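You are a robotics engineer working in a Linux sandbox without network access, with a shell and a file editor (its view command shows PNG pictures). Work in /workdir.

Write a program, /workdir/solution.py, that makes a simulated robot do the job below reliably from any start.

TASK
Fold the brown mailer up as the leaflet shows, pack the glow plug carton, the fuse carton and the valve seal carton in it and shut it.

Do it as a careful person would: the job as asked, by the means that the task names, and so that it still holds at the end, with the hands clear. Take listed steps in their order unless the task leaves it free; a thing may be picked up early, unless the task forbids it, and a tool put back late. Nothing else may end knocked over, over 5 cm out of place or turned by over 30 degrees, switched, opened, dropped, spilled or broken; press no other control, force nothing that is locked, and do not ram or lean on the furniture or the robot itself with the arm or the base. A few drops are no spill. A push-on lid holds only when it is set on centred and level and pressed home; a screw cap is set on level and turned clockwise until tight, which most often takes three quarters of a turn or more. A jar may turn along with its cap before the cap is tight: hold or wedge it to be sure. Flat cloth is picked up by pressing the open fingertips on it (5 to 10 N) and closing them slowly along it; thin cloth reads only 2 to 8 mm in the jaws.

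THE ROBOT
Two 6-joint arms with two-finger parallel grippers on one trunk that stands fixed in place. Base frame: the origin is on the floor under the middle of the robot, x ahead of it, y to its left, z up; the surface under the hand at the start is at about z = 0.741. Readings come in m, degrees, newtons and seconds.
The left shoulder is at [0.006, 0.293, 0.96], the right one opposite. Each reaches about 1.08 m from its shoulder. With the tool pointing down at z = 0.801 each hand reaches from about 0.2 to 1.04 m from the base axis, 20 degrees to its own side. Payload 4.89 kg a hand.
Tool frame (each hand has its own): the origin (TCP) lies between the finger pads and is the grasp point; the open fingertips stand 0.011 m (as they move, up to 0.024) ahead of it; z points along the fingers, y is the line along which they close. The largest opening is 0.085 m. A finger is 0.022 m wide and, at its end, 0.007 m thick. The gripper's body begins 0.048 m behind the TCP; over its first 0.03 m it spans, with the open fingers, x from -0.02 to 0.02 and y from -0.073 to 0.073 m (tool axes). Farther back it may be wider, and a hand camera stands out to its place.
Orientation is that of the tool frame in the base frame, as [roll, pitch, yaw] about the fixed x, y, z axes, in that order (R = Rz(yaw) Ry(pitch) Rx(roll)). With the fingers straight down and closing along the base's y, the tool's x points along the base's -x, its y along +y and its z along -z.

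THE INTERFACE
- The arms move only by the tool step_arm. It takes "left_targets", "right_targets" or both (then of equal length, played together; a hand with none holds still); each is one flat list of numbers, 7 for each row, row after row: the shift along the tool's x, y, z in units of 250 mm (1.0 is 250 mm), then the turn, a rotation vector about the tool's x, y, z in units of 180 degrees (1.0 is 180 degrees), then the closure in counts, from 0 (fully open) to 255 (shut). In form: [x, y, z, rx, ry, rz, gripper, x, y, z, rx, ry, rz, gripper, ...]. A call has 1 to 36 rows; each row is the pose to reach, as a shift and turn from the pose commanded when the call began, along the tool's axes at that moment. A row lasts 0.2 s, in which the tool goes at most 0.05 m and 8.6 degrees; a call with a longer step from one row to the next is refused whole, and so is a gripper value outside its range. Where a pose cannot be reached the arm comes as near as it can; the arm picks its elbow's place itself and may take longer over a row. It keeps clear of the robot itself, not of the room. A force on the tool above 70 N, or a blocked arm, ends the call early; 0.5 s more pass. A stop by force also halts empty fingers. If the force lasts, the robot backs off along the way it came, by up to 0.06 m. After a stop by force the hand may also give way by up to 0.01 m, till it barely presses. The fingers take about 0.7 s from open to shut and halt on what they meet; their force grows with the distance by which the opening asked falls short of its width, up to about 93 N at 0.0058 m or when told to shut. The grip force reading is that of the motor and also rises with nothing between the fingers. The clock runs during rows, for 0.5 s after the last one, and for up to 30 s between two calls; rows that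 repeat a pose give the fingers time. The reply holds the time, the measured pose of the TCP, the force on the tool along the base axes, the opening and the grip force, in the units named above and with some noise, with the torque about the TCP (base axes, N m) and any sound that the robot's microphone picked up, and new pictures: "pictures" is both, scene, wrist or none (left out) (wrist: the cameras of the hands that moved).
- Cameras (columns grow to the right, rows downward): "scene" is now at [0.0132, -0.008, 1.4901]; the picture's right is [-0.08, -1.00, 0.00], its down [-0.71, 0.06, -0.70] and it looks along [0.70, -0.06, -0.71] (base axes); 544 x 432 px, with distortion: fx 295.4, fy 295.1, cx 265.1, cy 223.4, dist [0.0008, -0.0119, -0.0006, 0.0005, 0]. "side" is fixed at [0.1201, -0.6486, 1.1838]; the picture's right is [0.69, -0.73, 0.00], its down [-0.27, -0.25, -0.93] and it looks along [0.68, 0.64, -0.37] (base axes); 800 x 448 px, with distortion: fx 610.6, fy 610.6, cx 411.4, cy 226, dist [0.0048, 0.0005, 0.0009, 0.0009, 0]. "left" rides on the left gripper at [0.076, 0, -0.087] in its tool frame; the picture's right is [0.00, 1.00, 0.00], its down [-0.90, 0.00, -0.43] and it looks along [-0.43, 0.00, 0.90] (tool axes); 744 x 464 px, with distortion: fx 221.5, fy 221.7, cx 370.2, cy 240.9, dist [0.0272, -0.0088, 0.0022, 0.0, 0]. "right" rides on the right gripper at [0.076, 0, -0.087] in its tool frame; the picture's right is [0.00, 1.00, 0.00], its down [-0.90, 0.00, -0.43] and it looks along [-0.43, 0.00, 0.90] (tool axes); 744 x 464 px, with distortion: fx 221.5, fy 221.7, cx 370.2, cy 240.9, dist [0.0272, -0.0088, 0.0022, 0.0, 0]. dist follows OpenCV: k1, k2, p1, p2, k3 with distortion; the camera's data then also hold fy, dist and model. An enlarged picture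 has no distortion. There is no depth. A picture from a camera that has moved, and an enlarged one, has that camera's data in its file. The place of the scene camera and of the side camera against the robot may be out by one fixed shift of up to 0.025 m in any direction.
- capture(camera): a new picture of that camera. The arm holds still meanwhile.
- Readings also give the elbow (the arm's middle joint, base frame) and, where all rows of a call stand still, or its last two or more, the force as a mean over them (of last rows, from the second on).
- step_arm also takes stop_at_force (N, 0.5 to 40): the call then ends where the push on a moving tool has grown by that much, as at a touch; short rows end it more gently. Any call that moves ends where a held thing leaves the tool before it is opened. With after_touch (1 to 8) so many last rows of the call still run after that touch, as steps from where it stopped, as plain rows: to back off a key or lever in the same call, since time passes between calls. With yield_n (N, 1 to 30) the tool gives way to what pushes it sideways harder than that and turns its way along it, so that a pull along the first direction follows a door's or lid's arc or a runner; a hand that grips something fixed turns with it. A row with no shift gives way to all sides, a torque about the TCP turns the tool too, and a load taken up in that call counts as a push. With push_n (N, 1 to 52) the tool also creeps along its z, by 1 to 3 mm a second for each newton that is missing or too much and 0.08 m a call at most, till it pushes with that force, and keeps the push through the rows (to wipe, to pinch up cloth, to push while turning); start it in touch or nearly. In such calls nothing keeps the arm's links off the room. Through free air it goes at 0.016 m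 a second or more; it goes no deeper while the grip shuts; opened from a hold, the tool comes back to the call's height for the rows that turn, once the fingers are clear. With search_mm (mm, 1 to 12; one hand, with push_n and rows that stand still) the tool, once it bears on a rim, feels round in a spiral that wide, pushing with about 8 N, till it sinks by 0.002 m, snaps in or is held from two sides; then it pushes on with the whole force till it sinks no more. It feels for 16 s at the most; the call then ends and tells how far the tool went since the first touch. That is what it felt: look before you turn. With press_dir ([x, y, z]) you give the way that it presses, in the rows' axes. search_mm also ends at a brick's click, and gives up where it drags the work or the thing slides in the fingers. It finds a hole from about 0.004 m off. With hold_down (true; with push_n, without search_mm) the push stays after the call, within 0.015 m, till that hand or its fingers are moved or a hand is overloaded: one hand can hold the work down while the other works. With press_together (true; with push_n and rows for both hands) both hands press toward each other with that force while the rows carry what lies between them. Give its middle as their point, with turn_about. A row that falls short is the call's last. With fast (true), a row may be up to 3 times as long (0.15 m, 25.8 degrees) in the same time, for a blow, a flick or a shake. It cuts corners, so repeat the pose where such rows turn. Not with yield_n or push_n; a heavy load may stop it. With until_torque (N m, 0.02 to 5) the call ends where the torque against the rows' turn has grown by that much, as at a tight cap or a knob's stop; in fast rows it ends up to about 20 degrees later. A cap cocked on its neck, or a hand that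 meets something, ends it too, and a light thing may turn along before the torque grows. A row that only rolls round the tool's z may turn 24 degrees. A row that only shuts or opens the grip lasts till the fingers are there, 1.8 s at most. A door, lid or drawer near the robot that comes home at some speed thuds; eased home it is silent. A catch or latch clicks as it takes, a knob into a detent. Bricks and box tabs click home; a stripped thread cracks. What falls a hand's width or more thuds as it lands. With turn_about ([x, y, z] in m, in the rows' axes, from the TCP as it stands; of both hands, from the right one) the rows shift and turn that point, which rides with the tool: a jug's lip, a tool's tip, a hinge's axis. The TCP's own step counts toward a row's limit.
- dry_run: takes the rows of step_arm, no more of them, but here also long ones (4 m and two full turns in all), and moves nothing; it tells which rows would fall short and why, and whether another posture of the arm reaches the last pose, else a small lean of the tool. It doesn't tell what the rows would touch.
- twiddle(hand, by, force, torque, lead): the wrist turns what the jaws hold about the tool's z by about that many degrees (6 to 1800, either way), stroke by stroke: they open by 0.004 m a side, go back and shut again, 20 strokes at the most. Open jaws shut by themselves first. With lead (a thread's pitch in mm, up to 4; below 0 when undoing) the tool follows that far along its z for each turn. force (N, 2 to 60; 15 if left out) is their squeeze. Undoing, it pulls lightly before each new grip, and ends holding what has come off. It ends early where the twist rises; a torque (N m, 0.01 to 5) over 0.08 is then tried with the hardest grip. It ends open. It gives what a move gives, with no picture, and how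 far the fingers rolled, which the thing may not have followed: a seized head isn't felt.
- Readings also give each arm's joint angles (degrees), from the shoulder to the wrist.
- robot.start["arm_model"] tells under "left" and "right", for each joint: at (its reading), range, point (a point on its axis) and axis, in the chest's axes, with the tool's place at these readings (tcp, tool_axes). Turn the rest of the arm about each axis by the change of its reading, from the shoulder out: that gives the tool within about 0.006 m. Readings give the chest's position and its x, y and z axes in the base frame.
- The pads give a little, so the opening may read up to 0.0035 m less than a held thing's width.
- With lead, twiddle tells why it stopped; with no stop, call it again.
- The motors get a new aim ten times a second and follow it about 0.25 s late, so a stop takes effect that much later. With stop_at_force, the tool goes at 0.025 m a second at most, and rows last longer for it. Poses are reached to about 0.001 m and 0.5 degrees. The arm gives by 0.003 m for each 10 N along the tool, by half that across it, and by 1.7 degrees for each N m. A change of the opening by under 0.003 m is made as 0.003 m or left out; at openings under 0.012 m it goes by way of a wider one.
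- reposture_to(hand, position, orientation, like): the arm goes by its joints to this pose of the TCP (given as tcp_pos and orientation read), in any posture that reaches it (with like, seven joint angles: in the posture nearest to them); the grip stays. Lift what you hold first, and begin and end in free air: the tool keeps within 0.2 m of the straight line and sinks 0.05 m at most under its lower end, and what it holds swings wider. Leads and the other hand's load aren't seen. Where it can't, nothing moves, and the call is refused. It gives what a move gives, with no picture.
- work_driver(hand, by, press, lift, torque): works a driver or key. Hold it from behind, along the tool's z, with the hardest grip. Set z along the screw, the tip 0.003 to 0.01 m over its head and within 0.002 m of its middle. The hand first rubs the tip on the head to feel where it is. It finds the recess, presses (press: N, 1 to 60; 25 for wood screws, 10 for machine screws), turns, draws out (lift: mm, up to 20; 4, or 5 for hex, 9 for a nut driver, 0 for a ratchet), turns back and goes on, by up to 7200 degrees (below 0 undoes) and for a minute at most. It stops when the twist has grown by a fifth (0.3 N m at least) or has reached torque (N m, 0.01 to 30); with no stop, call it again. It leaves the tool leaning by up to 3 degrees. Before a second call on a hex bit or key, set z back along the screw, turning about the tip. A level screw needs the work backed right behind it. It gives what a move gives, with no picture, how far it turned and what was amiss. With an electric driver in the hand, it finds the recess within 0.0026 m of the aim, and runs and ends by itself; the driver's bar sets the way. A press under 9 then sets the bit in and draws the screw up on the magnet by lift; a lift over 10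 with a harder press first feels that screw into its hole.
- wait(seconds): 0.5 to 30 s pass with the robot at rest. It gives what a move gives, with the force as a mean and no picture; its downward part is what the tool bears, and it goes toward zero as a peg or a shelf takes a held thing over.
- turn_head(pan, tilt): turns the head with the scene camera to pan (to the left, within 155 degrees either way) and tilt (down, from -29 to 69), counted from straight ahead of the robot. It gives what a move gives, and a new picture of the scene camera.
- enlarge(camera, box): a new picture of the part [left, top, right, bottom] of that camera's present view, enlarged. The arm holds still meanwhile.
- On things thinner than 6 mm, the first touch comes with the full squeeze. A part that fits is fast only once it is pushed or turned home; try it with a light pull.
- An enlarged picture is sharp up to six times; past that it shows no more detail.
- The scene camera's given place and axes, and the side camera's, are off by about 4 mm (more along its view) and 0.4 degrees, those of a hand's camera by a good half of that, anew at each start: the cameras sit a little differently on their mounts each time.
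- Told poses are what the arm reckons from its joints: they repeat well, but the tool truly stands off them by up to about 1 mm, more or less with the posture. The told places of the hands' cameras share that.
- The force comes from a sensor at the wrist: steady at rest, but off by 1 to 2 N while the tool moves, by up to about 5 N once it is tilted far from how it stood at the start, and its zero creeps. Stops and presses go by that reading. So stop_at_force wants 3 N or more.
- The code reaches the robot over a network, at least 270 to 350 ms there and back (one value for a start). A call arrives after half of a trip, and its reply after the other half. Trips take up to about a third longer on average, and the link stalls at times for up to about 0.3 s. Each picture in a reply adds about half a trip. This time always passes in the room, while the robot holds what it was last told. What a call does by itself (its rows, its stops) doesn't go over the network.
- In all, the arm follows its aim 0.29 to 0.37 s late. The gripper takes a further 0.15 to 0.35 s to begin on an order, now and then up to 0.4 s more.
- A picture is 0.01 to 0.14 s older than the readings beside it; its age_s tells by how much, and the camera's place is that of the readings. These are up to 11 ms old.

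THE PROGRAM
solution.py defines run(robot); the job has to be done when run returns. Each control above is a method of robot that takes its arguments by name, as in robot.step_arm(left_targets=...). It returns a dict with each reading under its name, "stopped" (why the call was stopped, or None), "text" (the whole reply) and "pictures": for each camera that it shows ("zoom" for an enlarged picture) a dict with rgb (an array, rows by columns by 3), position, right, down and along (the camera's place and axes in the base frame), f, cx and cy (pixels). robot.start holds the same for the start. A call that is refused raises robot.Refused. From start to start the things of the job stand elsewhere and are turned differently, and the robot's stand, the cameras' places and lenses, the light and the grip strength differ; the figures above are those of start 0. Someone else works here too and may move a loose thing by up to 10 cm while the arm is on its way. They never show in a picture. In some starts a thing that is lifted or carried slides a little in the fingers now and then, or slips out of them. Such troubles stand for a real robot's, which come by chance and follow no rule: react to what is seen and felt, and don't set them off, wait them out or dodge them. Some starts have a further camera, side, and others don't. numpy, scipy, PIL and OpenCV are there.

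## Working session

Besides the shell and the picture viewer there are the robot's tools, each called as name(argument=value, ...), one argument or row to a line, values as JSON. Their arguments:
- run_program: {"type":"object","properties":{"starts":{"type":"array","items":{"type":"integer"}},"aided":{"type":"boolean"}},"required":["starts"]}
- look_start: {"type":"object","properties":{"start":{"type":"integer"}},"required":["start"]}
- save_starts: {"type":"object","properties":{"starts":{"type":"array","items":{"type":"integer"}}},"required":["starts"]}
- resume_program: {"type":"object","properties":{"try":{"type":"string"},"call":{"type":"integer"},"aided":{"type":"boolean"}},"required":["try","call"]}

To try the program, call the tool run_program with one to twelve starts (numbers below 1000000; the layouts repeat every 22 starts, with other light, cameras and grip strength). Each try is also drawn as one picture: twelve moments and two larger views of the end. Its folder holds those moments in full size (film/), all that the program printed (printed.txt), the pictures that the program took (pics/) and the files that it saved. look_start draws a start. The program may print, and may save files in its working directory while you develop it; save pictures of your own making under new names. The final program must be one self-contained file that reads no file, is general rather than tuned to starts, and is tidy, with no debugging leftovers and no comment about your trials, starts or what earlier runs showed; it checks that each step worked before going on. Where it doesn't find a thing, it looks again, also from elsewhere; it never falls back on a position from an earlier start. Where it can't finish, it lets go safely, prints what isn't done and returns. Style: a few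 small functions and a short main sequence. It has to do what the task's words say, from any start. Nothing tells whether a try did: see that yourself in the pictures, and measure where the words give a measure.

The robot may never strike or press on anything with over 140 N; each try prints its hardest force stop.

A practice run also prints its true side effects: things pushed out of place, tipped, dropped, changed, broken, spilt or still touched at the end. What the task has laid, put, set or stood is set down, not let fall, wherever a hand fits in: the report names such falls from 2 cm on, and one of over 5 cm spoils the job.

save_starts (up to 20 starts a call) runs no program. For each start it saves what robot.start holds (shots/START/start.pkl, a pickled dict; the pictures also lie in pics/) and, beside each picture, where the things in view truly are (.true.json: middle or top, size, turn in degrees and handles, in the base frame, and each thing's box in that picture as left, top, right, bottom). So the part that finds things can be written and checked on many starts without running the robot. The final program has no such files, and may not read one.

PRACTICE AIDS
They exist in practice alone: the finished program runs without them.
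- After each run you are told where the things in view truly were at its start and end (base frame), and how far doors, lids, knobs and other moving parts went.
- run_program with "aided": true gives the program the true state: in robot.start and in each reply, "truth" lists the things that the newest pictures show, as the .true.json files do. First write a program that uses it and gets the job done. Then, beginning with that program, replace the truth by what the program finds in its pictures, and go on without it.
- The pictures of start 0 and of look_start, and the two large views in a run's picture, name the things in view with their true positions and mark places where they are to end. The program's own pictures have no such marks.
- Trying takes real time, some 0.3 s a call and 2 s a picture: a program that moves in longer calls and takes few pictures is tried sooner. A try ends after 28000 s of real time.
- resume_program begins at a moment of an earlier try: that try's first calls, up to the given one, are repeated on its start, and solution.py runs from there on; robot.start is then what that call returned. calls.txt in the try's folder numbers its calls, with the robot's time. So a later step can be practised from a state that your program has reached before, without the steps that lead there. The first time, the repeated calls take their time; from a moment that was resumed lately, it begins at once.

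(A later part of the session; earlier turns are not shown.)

```bash
cd /workdir && ls && cat base.py && cat steps.py && cat main.py
```

```text
base.py
chk.py
geo.py
last.sh
main.py
mk.sh
model.py
old_base.py
pics
runs
shots
solution.py
start0
steps.py
tmp
tools.py
vis.py
z.sh
import re, numpy as np, cv2
from scipy.spatial.transform import Rotation as Rot
np.set_printoptions(precision=1, suppress=True, linewidth=200)
HANDS=('left','right')
def V(*a): return np.array(a,float)
def sd(a): return np.sin(np.radians(a))
def cd(a): return np.cos(np.radians(a))
def turn(axis,deg): return Rot.from_rotvec(np.radians(deg)*V(*axis)).as_matrix()
UP=V(0,0,1)
def aim(lean=0,toward=0,cam=-90):
    return turn((-sd(toward),cd(toward),0),lean)@turn(UP,cam)@np.diag([1.,-1,-1])
def tip_reach(w): return np.sqrt(56.7**2-(w/2-6.4)**2)-32.3
def pose_of(r,h): return V(*r[h+'_tcp_pos'])*1000, Rot.from_euler('xyz',r[h+'_orientation'],degrees=True).as_matrix()
class Arms:
    def __init__(s,robot):
        s.robot=robot; s.last=robot.start
        s.cmd={h:pose_of(s.last,h)+(float(np.clip(s.last[h+'_gripper_width']*1000,0,85)),) for h in HANDS}
    def rows(s,h,path):
        p0,R0,_=s.cmd[h]
        return [float(x) for p,R,w in path for x in (*(R0.T@(p-p0)/250),*(Rot.from_matrix(R0.T@R).as_rotvec()/np.pi),round(255-3*w))]
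    def dense(s,h,way,step):
        p0,R0,w0=s.cmd[h]; out=[]
        for p,R,w in way:
            rv=Rot.from_matrix(R0.T@R).as_rotvec()
            n=int(max(1,np.ceil(np.linalg.norm(p-p0)/step),np.ceil(np.degrees(np.linalg.norm(rv))/8.01)))
            out+=[(p0+(p-p0)*k/n,R0@Rot.from_rotvec(rv*k/n).as_matrix(),w0+(w-w0)*k/n) for k in range(1,n+1)]
            p0,R0,w0=p,R,w
        return out
    def play(s,ways,step=45,pictures='none',**kw):
        paths={h:s.dense(h,w,step) for h,w in ways.items()}
        while any(paths.values()):
            paths={h:s.dense(h,v,48) or [s.cmd[h]] for h,v in paths.items()}
            m=max(map(len,paths.values())); n=min(m,36)
            now={h:(v+[v[-1]]*n)[:n] for h,v in paths.items()}
            r=s.last=s.robot.step_arm(pictures=pictures if m==n else 'none',**{h+'_targets':s.rows(h,v) for h,v in now.items()},**kw)
            odd=[l[:150] for l in r['text'].split('\n') if not l.startswith(('clock','left_','right_','chest','head','stops so')) and not any(k in l for k in('joints allow','as much as was asked','picture','held thing left'))]
            if odd: print('   !',odd)
            for h,v in now.items(): s.cmd[h]=v[-1]
            if r['stopped']:
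                n=int(re.search(r'row (\d+)',r['text']).group(1))-1
                for h,v in now.items(): s.cmd[h]=pose_of(r,h)+(v[n][2],)
                if 'left the tool' not in r['text']:
                    if 'stop_at_force' not in kw: raise RuntimeError(r['stopped'])
                    break
            elif 'push_n' in kw or 'out of reach' in r['text']:
                for h in now: s.cmd[h]=pose_of(r,h)+(s.cmd[h][2],)
            paths={h:v[n:] for h,v in paths.items()}
        return r
    def force(s,h): return V(*s.last[h+'_ft_force'])
HINGES={'fw':(None,(0,-56.5),(-1,0)),'bw':(None,(0,56.5),(1,0)),'l':('bw',(0,125.2),(1,0)),'tf':('l',(0,235.2),(1,0))}
for _s,_n in((1,'r'),(-1,'l')):
    for _k,_p,_u in(('fe','fw',94.9),('be','bw',94.9),('ow',None,98.3),('wt',_n+'ow',167.3),('iw',_n+'wt',174),('lw','l',87.2)):
        HINGES[_n+_k]=(_p,(_s*_u,0),(0,-_s))
def panel(name,ang):
    if name is None: return np.eye(3),np.zeros(3)
    par,p,a=HINGES[name]; R,t=panel(par,ang); p=V(*p,1.5); Q=turn((*a,0),ang.get(name,0))
    return R@Q,t+R@(p-Q@p)
def behind(name,spot,ang,R,gap=0):
    Q,t=panel(name,ang); n=-Q[:,2]
    return Q@V(*spot,0)+t+n*(11*abs(R[:,0]@n)+6.5*abs(R[:,1]@n)+gap)
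class Box:
    def __init__(s,A,o,yaw): s.A=A; s.put(o,yaw); s.ang={}
    def put(s,o,yaw): s.o=V(*o); s.yaw=yaw; s.R=turn(UP,yaw)
    def P(s,p): return s.o+s.R@V(*p)
    def loc(s,p): return s.R.T@(p-s.o)
    def pose(s,tip,R,w=0): return (s.P(V(*tip)-R[:,2]*tip_reach(w)),s.R@R,w)
    def go(s,h,*way,**kw): return s.A.play({h:[s.pose(*x) for x in way]},**kw)
    def tip(s,h):
        p,R,w=s.A.cmd[h]; return s.loc(p+R[:,2]*tip_reach(w)),s.R.T@R,w
    def shift(s,h,d,**kw):
        p,R,w=s.A.cmd[h]; return s.A.play({h:[(p+s.R@V(*d),R,w)]},**kw)
    def log(s,tag='',hs=HANDS):
        r=s.A.last; o=f"{r['clock']:.0f} {tag}"
        for h in hs:
            p,R=pose_of(r,h); w=r[h+'_gripper_width']*1000
            o+=f" | {h[0]} {s.loc(p+R[:,2]*tip_reach(w))} F{s.R.T@s.A.force(h)}"+(f' w{w:.1f}' if w>0.5 else '')
        print(o,angles(s,r))
    def peek(s,tag='',cam='side',hs=HANDS):
        s.A.last={**s.A.last,**s.A.robot.capture(camera=cam)}; s.log(tag,hs)
def angles(B,r):
    out=[]
    if not r.get('pictures'): return ''
    for t in r.get('truth') or []:
        if 'now' in t: out.append(''.join(w[0] for w in t['name'].split()[2:])+'=%.0f'%t['now'] if abs(t['now'])>0.6 else '')
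        elif t['name']=='brown mailer': out.append('M%s %.0f t%s'%(B.loc(V(*t['centre'])*1000).round(),t['yaw']-B.yaw,t['tilt']))
    return ' '.join(sorted(o for o in out if o))
def truth_pose(r):
    th={t['name']:t for t in r['truth']}
    m=th['brown mailer']; a=np.radians(m['yaw']); c=V(*m['centre']); ang=[]
    for n,t in th.items():
        if 'outer wall' in n or ('wall top' in n and abs(t['centre'][2]-c[2])<0.01):
            d=V(*t['pivot'])-c; b=np.arctan2(d[1],d[0])+(np.pi if 'left' in n else 0)
            ang.append((b-a+np.pi)%(2*np.pi)-np.pi)
    if ang: a+=np.mean(ang)
    c[2]=m['foot_top_z'][0]
    return c*1000,np.degrees(a)
def truth_angles(r): return {''.join(w[0] for w in t['name'].split()[2:]):t['now'] for t in r['truth'] if 'now' in t}
def zoom(B,cam,P,half):
    c=B.A.robot.start['pictures'].get(cam) if B.A.robot.start.get('pictures') else None
    if c is None or cam in HANDS: c=B.A.robot.capture(camera=cam)['pictures'][cam]; B.A.robot.start.setdefault('pictures',{})[cam]=c
    d=B.P(P)/1000-c['position']; z=d@c['along']; q=V(c['f']*(d@c['right'])/z+c['cx'],c['f']*(d@c['down'])/z+c['cy'])
    h=half/1000*c['f']/z; H,W=c['rgb'].shape[:2]; hx=h*W/H
    B.A.last={**B.A.last,**B.A.robot.enlarge(camera=cam,box=[int(x) for x in (max(0,q[0]-hx),max(0,q[1]-h),min(W,q[0]+hx),min(H,q[1]+h))])}
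SIDE={'left':-1,'right':1}
def other(h): return HANDS[h=='left']
def mirror(s,lean,toward,cam=-90): return aim(lean,toward,cam) if s>0 else aim(lean,180-toward,180-cam)
def park(B,*hs):
    B.A.play({h:[B.pose((*B.tip(h)[0][:2],max(B.tip(h)[0][2],170)),*B.tip(h)[1:]),B.pose((SIDE[h]*280,-60,230),aim(),B.tip(h)[2])] for h in hs})
def bear(B,h,n):
    for _ in range(3):
        miss=n-B.A.force(h)[2]
        if abs(miss)<0.2*n: break
        B.shift(h,(0,0,-np.clip(miss*0.3,-4,4)),step=2)
def hold(B,h,uv,R,n=25,w=0,top=150):
    z=3+11*abs(R[2,0])+6.5*abs(R[2,1])
    B.go(h,((*uv,top),R,w),((*uv,z+12),R,w))
    B.go(h,((*uv,z-0.25*n),R,w),step=5); bear(B,h,n)
def wrap(a): return (a+180)%360-180
def drag(B,h,o,yaw,n=10):
    R=aim(0,0,-180-(B.yaw+yaw)/2); hold(B,h,(0,5),R,n,85,top=60)
    tip=B.tip(h); o0,y0=B.o,B.yaw; way=[]
    for k in np.linspace(0,1,int(max(np.linalg.norm(o-o0)/10,abs(yaw-y0)/3))+2)[1:]:
        B.put(o0+(o-o0)*k,y0+(yaw-y0)*k); way.append(B.pose(*tip))
    B.A.play({h:way}); B.shift(h,(0,0,40))
def back_wall(B,peak=148):
    Rh=aim(50,-90); Rp=aim(58,-22); z=3+11*sd(50); w=60
    B.A.play({'left':[B.pose((-40,-100,120),Rh,w),B.pose((-40,-100,z+10),Rh,w)],'right':[B.pose((190,250,150),Rp),B.pose((185,255,40),Rp)]})
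    B.go('left',((-40,-100,z-14),Rh,w),step=4)
    B.go('right',((62,259,32),Rp),step=20)
    B.go('left',((-40,-100,z+20),Rh,w),step=6)
    hold(B,'left',(-40,-35),Rh,30,w,top=40)
    keys=np.array([(15,262,58,-22,-90),(95,262,58,-22,-90),(108,240,40,-10,-60),(120,200,22,10,-30),(126,150,15,20,-15),(130,110,15,20,-15),(peak,110,15,20,-15)])
    def at(t,v,*a): R=aim(*a); return behind('bw',(62,v),dict(bw=t),R),R
    B.go('right',*[at(*[np.interp(t,keys[:,0],k) for k in keys.T]) for t in np.r_[np.linspace(18,105,22),np.linspace(107,peak,22)]]); B.peek('bw')
    B.go('right',at(peak-15,125,15,20,-15),at(115,150,30,0,-50),at(95,170,55,0,-90),at(62,175,60,15,-90),step=15)
    B.shift('right',(130,0,0)); B.peek('rest')
    B.shift('left',(0,0,25)); park(B,'right')
def front_wall(B,peak=148):
    Rp=aim(48,-135,-135); B.go('left',((-50,-147,60),Rp),((-50,-147,20),Rp))
    hold(B,'right',(45,26),aim(6,-90),30,60); B.go('left',((-50,-147,-32),Rp),((-50,-108,-32),Rp),step=12)
    B.go('left',*[(behind('fw',(-50,-108),dict(fw=t),Rp),Rp) for t in np.linspace(-20,peak,32)]); B.peek('fw')
    B.go('left',*[(behind('fw',(-50,-108),dict(fw=t),Rp),Rp) for t in np.linspace(peak,55,10)[1:]])
    B.shift('left',(-20,-20,30)); park(B,'left'); B.shift('right',(0,0,150))
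def ears(B,h):
    s=SIDE[h]; n=h[0]; ph=(0,30,60,90,120,150)
    for ear,v,leans,tow in((n+'be',80,(50,50,48,45,35,25),(25,5,-10,-18,-30,-50)),(n+'fe',-80,(50,48,45,40,25,14),(-25,-10,0,10,25,60))):
        def at(t,gap=0):
            R=mirror(s,np.interp(t,ph,leans),np.interp(t,ph,tow))
            return behind(ear,(s*137,v),{'fw':75,'bw':75,ear:t},R,gap),R
        p,R=at(0,22)
        B.go(h,(p+V(s*45,0,130),R),(p+V(s*45,0,10),R)); B.go(h,(p,R),step=20)
        B.go(h,*[at(t) for t in np.linspace(0,158,26)],step=8); B.peek(ear,hs=[])
        B.go(h,*[at(t) for t in np.linspace(158,60,9)]); B.shift(h,(s*45,0,80))
def side_flap(B,h):
    s=SIDE[h]; n=h[0]; R=mirror(s,55,-50,-70)
    at=lambda t,v=-38:(behind(n+'ow',(s*152,v),{n+'ow':t},R),R)
    p=V(s*150,-38,-38)
    B.go(h,(p+V(s*30,-45,140),R),(p+V(s*30,-45,0),R)); B.go(h,(p,R),step=12)
    B.go(h,*[at(t) for t in np.linspace(-20,88,24)]); B.peek(n+'ow',hs=[])
    B.go(h,*[at(t) for t in np.linspace(88,30,9)]); B.shift(h,(s*35,-45,20))
def slide(B,h,dv):
    bear(B,h,8); B.shift(h,(0,dv,0),step=8); B.put(B.P((0,dv,0)),B.yaw); bear(B,h,25)
def resume(robot,yaw=None):
    robot.start={**robot.start,**robot.wait(seconds=0.5),**robot.capture(camera='side')}
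    A=Arms(robot); B=Box(A,*truth_pose(robot.start)); B.ang=truth_angles(robot.start); return A,B
def sync(A):
    for h in HANDS: A.cmd[h]=pose_of(A.last,h)+(A.cmd[h][2],)
def retruth(B,tag=''):
    B.peek(tag,hs=[]); o,y=truth_pose(B.A.last); o[2]=B.o[2]; B.put(o,y); B.ang.update(truth_angles(B.A.last))
def draw_up(B,h):
    s=SIDE[h]
    def at(k,lift=0): return (s*(101-6*k),6*k*k,67-7*k+lift),aim(10*k*k,-90,90-90*s),85-51*k
    B.go(h,at(0,100),at(0,18)); B.go(h,at(0),step=4); B.log('on ears',hs=[h])
    B.go(h,*[at(t) for t in np.linspace(0,1,13)[1:]]); B.peek('drawn',hs=[h]); bear(B,h,18); B.peek('drawn',hs=[h])
def roll(B,h,v=-10):
    s=SIDE[h]; n=h[0]; R=aim(); w=62
    def edge(t): return (s*(98.3+143.7*cd(t)+1.5+w/2+12.5),v,1.5+143.7*sd(t)-20),R,w
    p=V(*edge(36)[0])
    B.go(h,(p+V(15,0,110),R,w),(p+V(15,0,-5),R,w))
    B.go(h,*[edge(t) for t in np.linspace(38,88,14)]); B.peek('upright')
    def over(t): return (s*(98.3-54*sd(t)+1.5*cd(t)+w/2+6.5),v,70.5+54*cd(t)+1.5*sd(t)),R,w
    for a in((0,90),):
        B.go(h,*[over(t) for t in np.linspace(*a,19)[1:]]); B.peek('over%d'%a[1])
    def inside(t):
        ui=91.6-42*cd(t)-1.5*sd(t); uo=np.interp(t,(0,15,40),(112,112,101))
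        return (s*(ui+uo)/2,v,70.5-42*sd(t)+1.5*cd(t)),R,uo-ui
    for a in((0,30),(30,60),(60,80)):
        B.go(h,*[inside(t) for t in np.linspace(*a,7)[1:]]); B.peek('in%d'%a[1])
    B.go(h,*[((s*95,v,28),R,10)]*4); B.peek('pinch10')
    B.go(h,*[((s*95,v,28),R,5)]*4); B.peek('pinch5'); zoom(B,'scene',(90,0,50),70)
    B.go(h,*[((s*95,v,28),R,25)]*3); B.peek('open'); B.go(h,((s*80,v,28),R,60),step=5); B.shift(h,(0,0,120),step=15); B.peek('rolled')
def run(robot):
    A,B=resume(robot)
    draw_up(B,'left'); zoom(B,'side',(-90,0,60),90)
    roll(B,'right'); park(B,'right')
    B.shift('left',(0,0,60)); park(B,'left'); retruth(B)
    zoom(B,'scene',(0,0,50),130); B.log(hs=[])
```

```bash
cd /workdir && cat vis.py && cat tools.py && cat z.sh && ls runs && tail -80 runs/016_start11/solution.py
```

```text
def project(cam,P):
    d=np.asarray(P,float)/1000-cam['position']; z=np.maximum(d@cam['along'],1e-3)
    x,y=d@cam['right']/z,d@cam['down']/z
    k=cam.get('dist')
    if k is not None:
        r2=np.minimum(x*x+y*y,4.5); s=1+k[0]*r2+k[1]*r2**2+k[4]*r2**3
        x,y=x*s+2*k[2]*x*y+k[3]*(r2+2*x*x), y*s+k[2]*(r2+2*y*y)+2*k[3]*x*y
    return np.clip(np.stack([cam['f']*x+cam['cx'],cam.get('fy',cam['f'])*y+cam['cy']],-1),-9999,9999)
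def sample(cam,q):
    q=q.astype(np.float32)
    return cv2.remap(np.log(cam['rgb'].astype(np.float32)+8),q[...,0],q[...,1],cv2.INTER_LINEAR,borderValue=(np.nan,)*3)
def find_edge(cams,z):
    x=np.arange(480,780.); y=np.arange(-400,401,8.); best=(0,)
    for k in np.arange(-0.2,0.2,0.004):
        P=np.stack(np.broadcast_arrays(x[:,None]+k*y,y,z),-1)
        g=np.concatenate([sample(c,project(c,P)).mean(-1) for c in cams],1)
        step=np.nan_to_num(np.clip(g[4:]-g[:-4],-0.6,0.6)).mean(1); i=step.argmax()
        best=max(best,(step[i],x[i+2],k))
    return best
import numpy as np, cv2, json, pickle, glob
def load(path):
    c=json.load(open(path.replace('.png','.json')))
    c={k:(np.array(v,float) if isinstance(v,list) else v) for k,v in c.items()}
    c['rgb']=cv2.imread(path)[:,:,::-1].copy()
    return c
def project(c,P):
    d=np.asarray(P,float)-c['position']
    z=d@c['along']; z=np.where(z>1e-3,z,np.nan)
    x=d@c['right']/z; y=d@c['down']/z
    k=c.get('dist')
    if k is not None:
        r2=x*x+y*y; s=1+k[0]*r2+k[1]*r2**2+k[4]*r2**3
        x,y=x*s+2*k[2]*x*y+k[3]*(r2+2*x*x), y*s+k[2]*(r2+2*y*y)+2*k[3]*x*y
    return np.stack([c['f']*x+c['cx'],c.get('fy',c['f'])*y+c['cy']],-1)
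def rect(c,org,eu,ev,ur,vr,res):
    u=np.arange(ur[0],ur[1],res); v=np.arange(vr[1],vr[0],-res)
    U,V=np.meshgrid(u,v)
    P=np.array(org)+U[...,None]*np.array(eu)+V[...,None]*np.array(ev)
    q=np.nan_to_num(project(c,P),nan=-9).astype(np.float32)
    return cv2.remap(c['rgb'],q[...,0],q[...,1],cv2.INTER_CUBIC)
def grid(im,ur,vr,res,step=0.02):
    im=im.copy()
    for u in np.arange(np.ceil(ur[0]/step)*step,ur[1],step):
        x=int(round((u-ur[0])/res)); 
        for v in np.arange(np.ceil(vr[0]/step)*step,vr[1],step):
            cv2.drawMarker(im,(x,int(round((vr[1]-v)/res))),(0,0,255),cv2.MARKER_CROSS,5)
        cv2.putText(im,str(int(round(u*1000))),(x-12,12),0,0.4,(255,255,0),1)
    for v in np.arange(np.ceil(vr[0]/step)*step,vr[1],step):
        cv2.putText(im,str(int(round(v*1000))),(0,int(round((vr[1]-v)/res))+4),0,0.4,(255,255,0),1)
    return im
def save(p,im): cv2.imwrite(p,im[:,:,::-1])
# tile the zoom pictures of a run
python - "$@" <<'P'
import sys,glob,cv2,numpy as np
d=sorted(glob.glob('runs/*'+sys.argv[1]+'*'))[-1]; f=sorted(glob.glob(d+'/pics/*'+(sys.argv[2] if len(sys.argv)>2 else 'zoom')+'.png'))
if len(sys.argv)>3: f=eval('f['+sys.argv[3]+']')
ims=[cv2.imread(x) for x in f]; ims=[cv2.resize(i,(int(i.shape[1]*420/i.shape[0]),420)) for i in ims]
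W=max(i.shape[1] for i in ims); ims=[cv2.copyMakeBorder(i,0,0,0,W-i.shape[1],0) for i in ims]; n=2 if W>600 or len(ims) in(2,4) else 3; n=min(n,len(ims))
ims+=[ims[0]*0]*(-len(ims)%n)
cv2.imwrite('tmp/a.png',np.vstack([np.hstack(ims[i:i+n]) for i in range(0,len(ims),n)])); print([x[-14:] for x in f])
P
003_start4
004_start4
005_start4
006_start4
007_start4
008_start6
009_start6
010_start6
011_start11
011_start18
011_start6
012_start6
013_start6
014_start6
015_start6
016_start0
016_start11
016_start16
016_start20
017_start11
018_start11
def bear(B,h,n):
    for _ in range(3):
        miss=n-B.A.force(h)[2]
        if abs(miss)<0.2*n: break
        B.shift(h,(0,0,-np.clip(miss*0.3,-4,4)),step=2)
def hold(B,h,uv,R,n=25,w=0,top=150):
    z=3+11*abs(R[2,0])+6.5*abs(R[2,1])
    B.go(h,((*uv,top),R,w),((*uv,z+12),R,w))
    B.go(h,((*uv,z-0.25*n),R,w),step=5); bear(B,h,n)
def wrap(a): return (a+180)%360-180
def drag(B,h,o,yaw,n=10):
    R=aim(0,0,-180-(B.yaw+yaw)/2); hold(B,h,(0,5),R,n,85,top=60)
    tip=B.tip(h); o0,y0=B.o,B.yaw; way=[]
    for k in np.linspace(0,1,int(max(np.linalg.norm(o-o0)/10,abs(yaw-y0)/3))+2)[1:]:
        B.put(o0+(o-o0)*k,y0+(yaw-y0)*k); way.append(B.pose(*tip))
    B.A.play({h:way}); B.shift(h,(0,0,40))
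def back_wall(B,peak=148):
    Rh=aim(50,-90); Rp=aim(58,-22); z=3+11*sd(50); w=60
    B.A.play({'left':[B.pose((-40,-100,120),Rh,w),B.pose((-40,-100,z+10),Rh,w)],'right':[B.pose((190,250,150),Rp),B.pose((185,255,40),Rp)]})
    B.go('left',((-40,-100,z-14),Rh,w),step=4)
    B.go('right',((62,259,32),Rp),step=20)
    B.go('left',((-40,-100,z+20),Rh,w),step=6)
    hold(B,'left',(-40,-35),Rh,30,w,top=40)
    keys=np.array([(15,262,58,-22,-90),(95,262,58,-22,-90),(108,240,40,-10,-60),(120,200,22,10,-30),(126,150,15,20,-15),(130,110,15,20,-15),(peak,110,15,20,-15)])
    def at(t,v,*a): R=aim(*a); return behind('bw',(62,v),dict(bw=t),R),R
    B.go('right',*[at(*[np.interp(t,keys[:,0],k) for k in keys.T]) for t in np.r_[np.linspace(18,105,22),np.linspace(107,peak,22)]]); B.peek('bw')
    B.go('right',at(peak-15,125,15,20,-15),at(115,150,30,0,-50),at(95,170,55,0,-90),at(62,175,60,15,-90),step=15)
    B.shift('right',(130,0,0)); B.peek('rest')
    B.shift('left',(0,0,25)); park(B,'right')
def front_wall(B,peak=148):
    Rp=aim(48,-135,-135); B.go('left',((-50,-147,60),Rp),((-50,-147,20),Rp))
    hold(B,'right',(45,26),aim(6,-90),30,60); B.go('left',((-50,-147,-32),Rp),((-50,-108,-32),Rp),step=12)
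    B.go('left',*[(behind('fw',(-50,-108),dict(fw=t),Rp),Rp) for t in np.linspace(-20,peak,32)]); B.peek('fw')
    B.go('left',*[(behind('fw',(-50,-108),dict(fw=t),Rp),Rp) for t in np.linspace(peak,55,10)[1:]])
    B.shift('left',(-20,-20,30)); park(B,'left'); B.shift('right',(0,0,150))
def ears(B,h):
    s=SIDE[h]; n=h[0]; ph=(0,30,60,90,120,150)
    for ear,v,leans,tow in((n+'be',80,(50,50,48,45,35,25),(25,5,-10,-18,-30,-50)),(n+'fe',-80,(50,48,45,40,25,14),(-25,-10,0,10,25,60))):
        def at(t,gap=0):
            R=mirror(s,np.interp(t,ph,leans),np.interp(t,ph,tow))
            return behind(ear,(s*137,v),{'fw':75,'bw':75,ear:t},R,gap),R
        p,R=at(0,22)
        B.go(h,(p+V(s*45,0,130),R),(p+V(s*45,0,10),R)); B.go(h,(p,R),step=20)
        B.go(h,*[at(t) for t in np.linspace(0,158,26)],step=8); B.peek(ear,hs=[])
        B.go(h,*[at(t) for t in np.linspace(158,60,9)]); B.shift(h,(s*45,0,80))
def side_flap(B,h):
    s=SIDE[h]; n=h[0]; R=mirror(s,55,-50,-70)
    at=lambda t,v=-38:(behind(n+'ow',(s*152,v),{n+'ow':t},R),R)
    p=V(s*150,-38,-38)
    B.go(h,(p+V(s*30,-45,140),R),(p+V(s*30,-45,0),R)); B.go(h,(p,R),step=12)
    B.go(h,*[at(t) for t in np.linspace(-20,88,24)]); B.peek(n+'ow',hs=[])
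    B.go(h,*[at(t) for t in np.linspace(88,30,9)]); B.shift(h,(s*35,-45,20))
def slide(B,h,dv):
    bear(B,h,8); B.shift(h,(0,dv,0),step=8); B.put(B.P((0,dv,0)),B.yaw); bear(B,h,25)
def resume(robot,yaw=None):
    robot.start={**robot.start,**robot.wait(seconds=0.5),**robot.capture(camera='side')}
    A=Arms(robot); B=Box(A,*truth_pose(robot.start)); B.ang=truth_angles(robot.start); return A,B
def sync(A):
    for h in HANDS: A.cmd[h]=pose_of(A.last,h)+(A.cmd[h][2],)
def retruth(B,tag=''):
    B.peek(tag,hs=[]); o,y=truth_pose(B.A.last); o[2]=B.o[2]; B.put(o,y); B.ang.update(truth_angles(B.A.last))
def survey(A):
    W=Box(A,(0,0,741),-90)
    r=A.play({h:[W.pose((SIDE[h]*200,560,330),aim(22,-90),85)]*2 for h in HANDS},pictures='both'); return r
def run(robot):
    A=Arms(robot); B=Box(A,*truth_pose(robot.start))
    r=survey(A); _,x0,k=find_edge([r['pictures'][h] for h in HANDS],B.o[2])
    yaw=-90-np.degrees(np.arctan(k)); y=np.clip(B.o[1],-120,80); E=Box(A,(x0+k*y,y,B.o[2]),yaw); goal=E.P((0,62,0)); print(x0,k)
    for i in range(7):
        d=wrap(yaw-B.yaw)
        if abs(d)<1 and np.linalg.norm(goal-B.o)<4: break
        drag(B,'right',goal if abs(d)<60 else E.P((0,150,0)),B.yaw+np.clip(d,-60,60)); retruth(B,'drag%.0f'%d)
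    park(B,'right')
    back_wall(B); retruth(B)
    front_wall(B); retruth(B)
    hold(B,'right',(38,2),aim(15,0,0),8,45); slide(B,'right',20-E.loc(B.o)[1]); retruth(B,'slid')
    ears(B,'left'); side_flap(B,'left'); park(B,'left'); B.shift('right',(0,0,30)); park(B,'right'); retruth(B)
    hold(B,'left',(-38,2),aim(15,180,180),28,45)
    ears(B,'right'); side_flap(B,'right'); park(B,'right'); slide(B,'left',65); B.shift('left',(0,0,30)); park(B,'left'); retruth(B)
    zoom(B,'scene',(0,0,50),200); B.log(hs=[])
```

```bash
cd /workdir && sh z.sh 018 && cat runs/018_start11/printed.txt | cut -c1-260 && ls runs/018_start11 runs/018_start11/pics
```

```text
['s/150_zoom.png', 's/170_zoom.png', 's/181_zoom.png']
247 on ears | l [-100.7    0.5   70.7] F[-0.7 -0.3  6.9] w85.6 
250 drawn | l [-94.5   6.5  62.4] F[-1.1  1.2  5.5] w32.4 M[0. 0. 2.] 0 t0 bw=76 fw=89 lbe=81 lfe=88 rfe=84 tf=1
254 drawn | l [-94.2   7.1  59.3] F[-0.8 -0.7 15. ] w33.5 M[0. 0. 2.] 0 t0 bw=80 fw=92 lbe=82 lfe=88 rfe=88 tf=1
261 upright | l [-94.1   6.9  58.4] F[-0.4 -0.5 12.3] w34.0 | r [148.6  -9.8 125.6] F[0.5 0.4 0.3] w62.4 M[0. 0. 2.] 0 t0 bw=82 fw=92 lbe=82 lfe=88 riw=4 rlw=1 row=84 rwt=4
266 over90 | l [-94.1   6.9  58.2] F[-0.2 -0.4 11.4] w34.0 | r [81.6 -9.2 73.6] F[0.6 1.6 2.4] w62.4 M[0. 0. 2.] 0 t0 fw=92 lbe=82 lfe=88 rbe=90 rfe=90 riw=21 rlw=1 row=90 rwt=69
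269 in30 | l [-94.3   6.2  57.9] F[-0.2 -0.  10.1] w34.0 | r [72.8 -8.9 69.1] F[-9.7 -7.6 32.7] w55.2 M[0. 0. 2.] 0 t0 fw=92 lbe=82 lfe=88 rbe=90 rfe=90 riw=26 rlw=1 row=90 rwt=67
273 in60 | l [-94.3   7.1  59.4] F[-0.7  0.   6. ] w33.2 | r [ 84.3 -10.2  35.6] F[-0.7 -0.1  2.1] w32.0 M[0. 0. 2.] 0 t0 fw=89 lbe=81 lfe=88 rbe=90 rfe=90 riw=58 rlw=1 row=90 rwt=89
276 in80 | l [-94.4   7.1  59.5] F[-0.7  0.3  5.8] w33.2 | r [90.4 -9.9 32.5] F[-2.9 -1.   5.8] w19.6 M[0. 0. 2.] 0 t0 fw=89 lbe=80 lfe=88 rbe=89 rfe=89 riw=77 rlw=1 row=89 rwt=88
278 pinch10 | l [-94.1   7.2  59.9] F[-0.2 -0.1  6.8] w32.8 | r [92.8 -9.1 32.7] F[-4.7 -0.1 10.3] w17.6 M[1. 1. 2.] 0 t0 fw=89 lbe=79 lfe=85 rbe=89 rfe=89 riw=86 rlw=1 row=89 rwt=82
280 pinch5 | l [-94.1   7.4  60. ] F[-0.3  0.2  6.6] w32.8 | r [93.1 -9.  32.7] F[-3.6 -1.6  9.2] w16.8 M[2. 1. 2.] 0 t0 fw=89 lbe=79 lfe=85 rbe=89 rfe=89 riw=90 rlw=1 row=89 rwt=79
284 open | l [-94.2   7.4  60.1] F[-0.8  0.   7.4] w32.8 | r [ 94.8 -10.   28. ] F[-1.1 -0.1  0.9] w25.6 M[2. 1. 2.] 0 t0 fw=89 lbe=78 lfe=85 rbe=89 rfe=89 riw=88 row=89 rwt=79
289 rolled | l [-94.2   7.5  60.1] F[-0.4 -0.1  7.1] w32.8 | r [ 79.6  -9.6 148. ] F[-0.3  0.2 -0.3] w60.4 M[2. 1. 2.] 0 t0 bw=82 fw=88 lbe=78 lfe=85 low=1 riw=52 rlw=1 rwt=51
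297  M[2. 1. 2.] 0 t0 lbe=78 lfe=81 rbe=80 rfe=77 riw=52 rlw=1 row=50 rwt=51
297  M[0. 0. 2.] 0 t0 lbe=78 lfe=81 rbe=80 rfe=77 riw=52 rlw=1 row=50 rwt=51
runs/018_start11:
calls.txt
film
film.png
pics
printed.txt
solution.py

runs/018_start11/pics:
138_side.json
138_side.png
140_side.json
140_side.png
145_side.json
145_side.png
149_side.json
149_side.png
150_zoom.json
150_zoom.png
154_side.json
154_side.png
156_side.json
156_side.png
158_side.json
158_side.png
161_side.json
161_side.png
164_side.json
164_side.png
166_side.json
166_side.png
168_side.json
168_side.png
169_scene.json
169_scene.png
170_zoom.json
170_zoom.png
172_side.json
172_side.png
175_side.json
175_side.png
180_side.json
180_side.png
181_zoom.json
181_zoom.png
```

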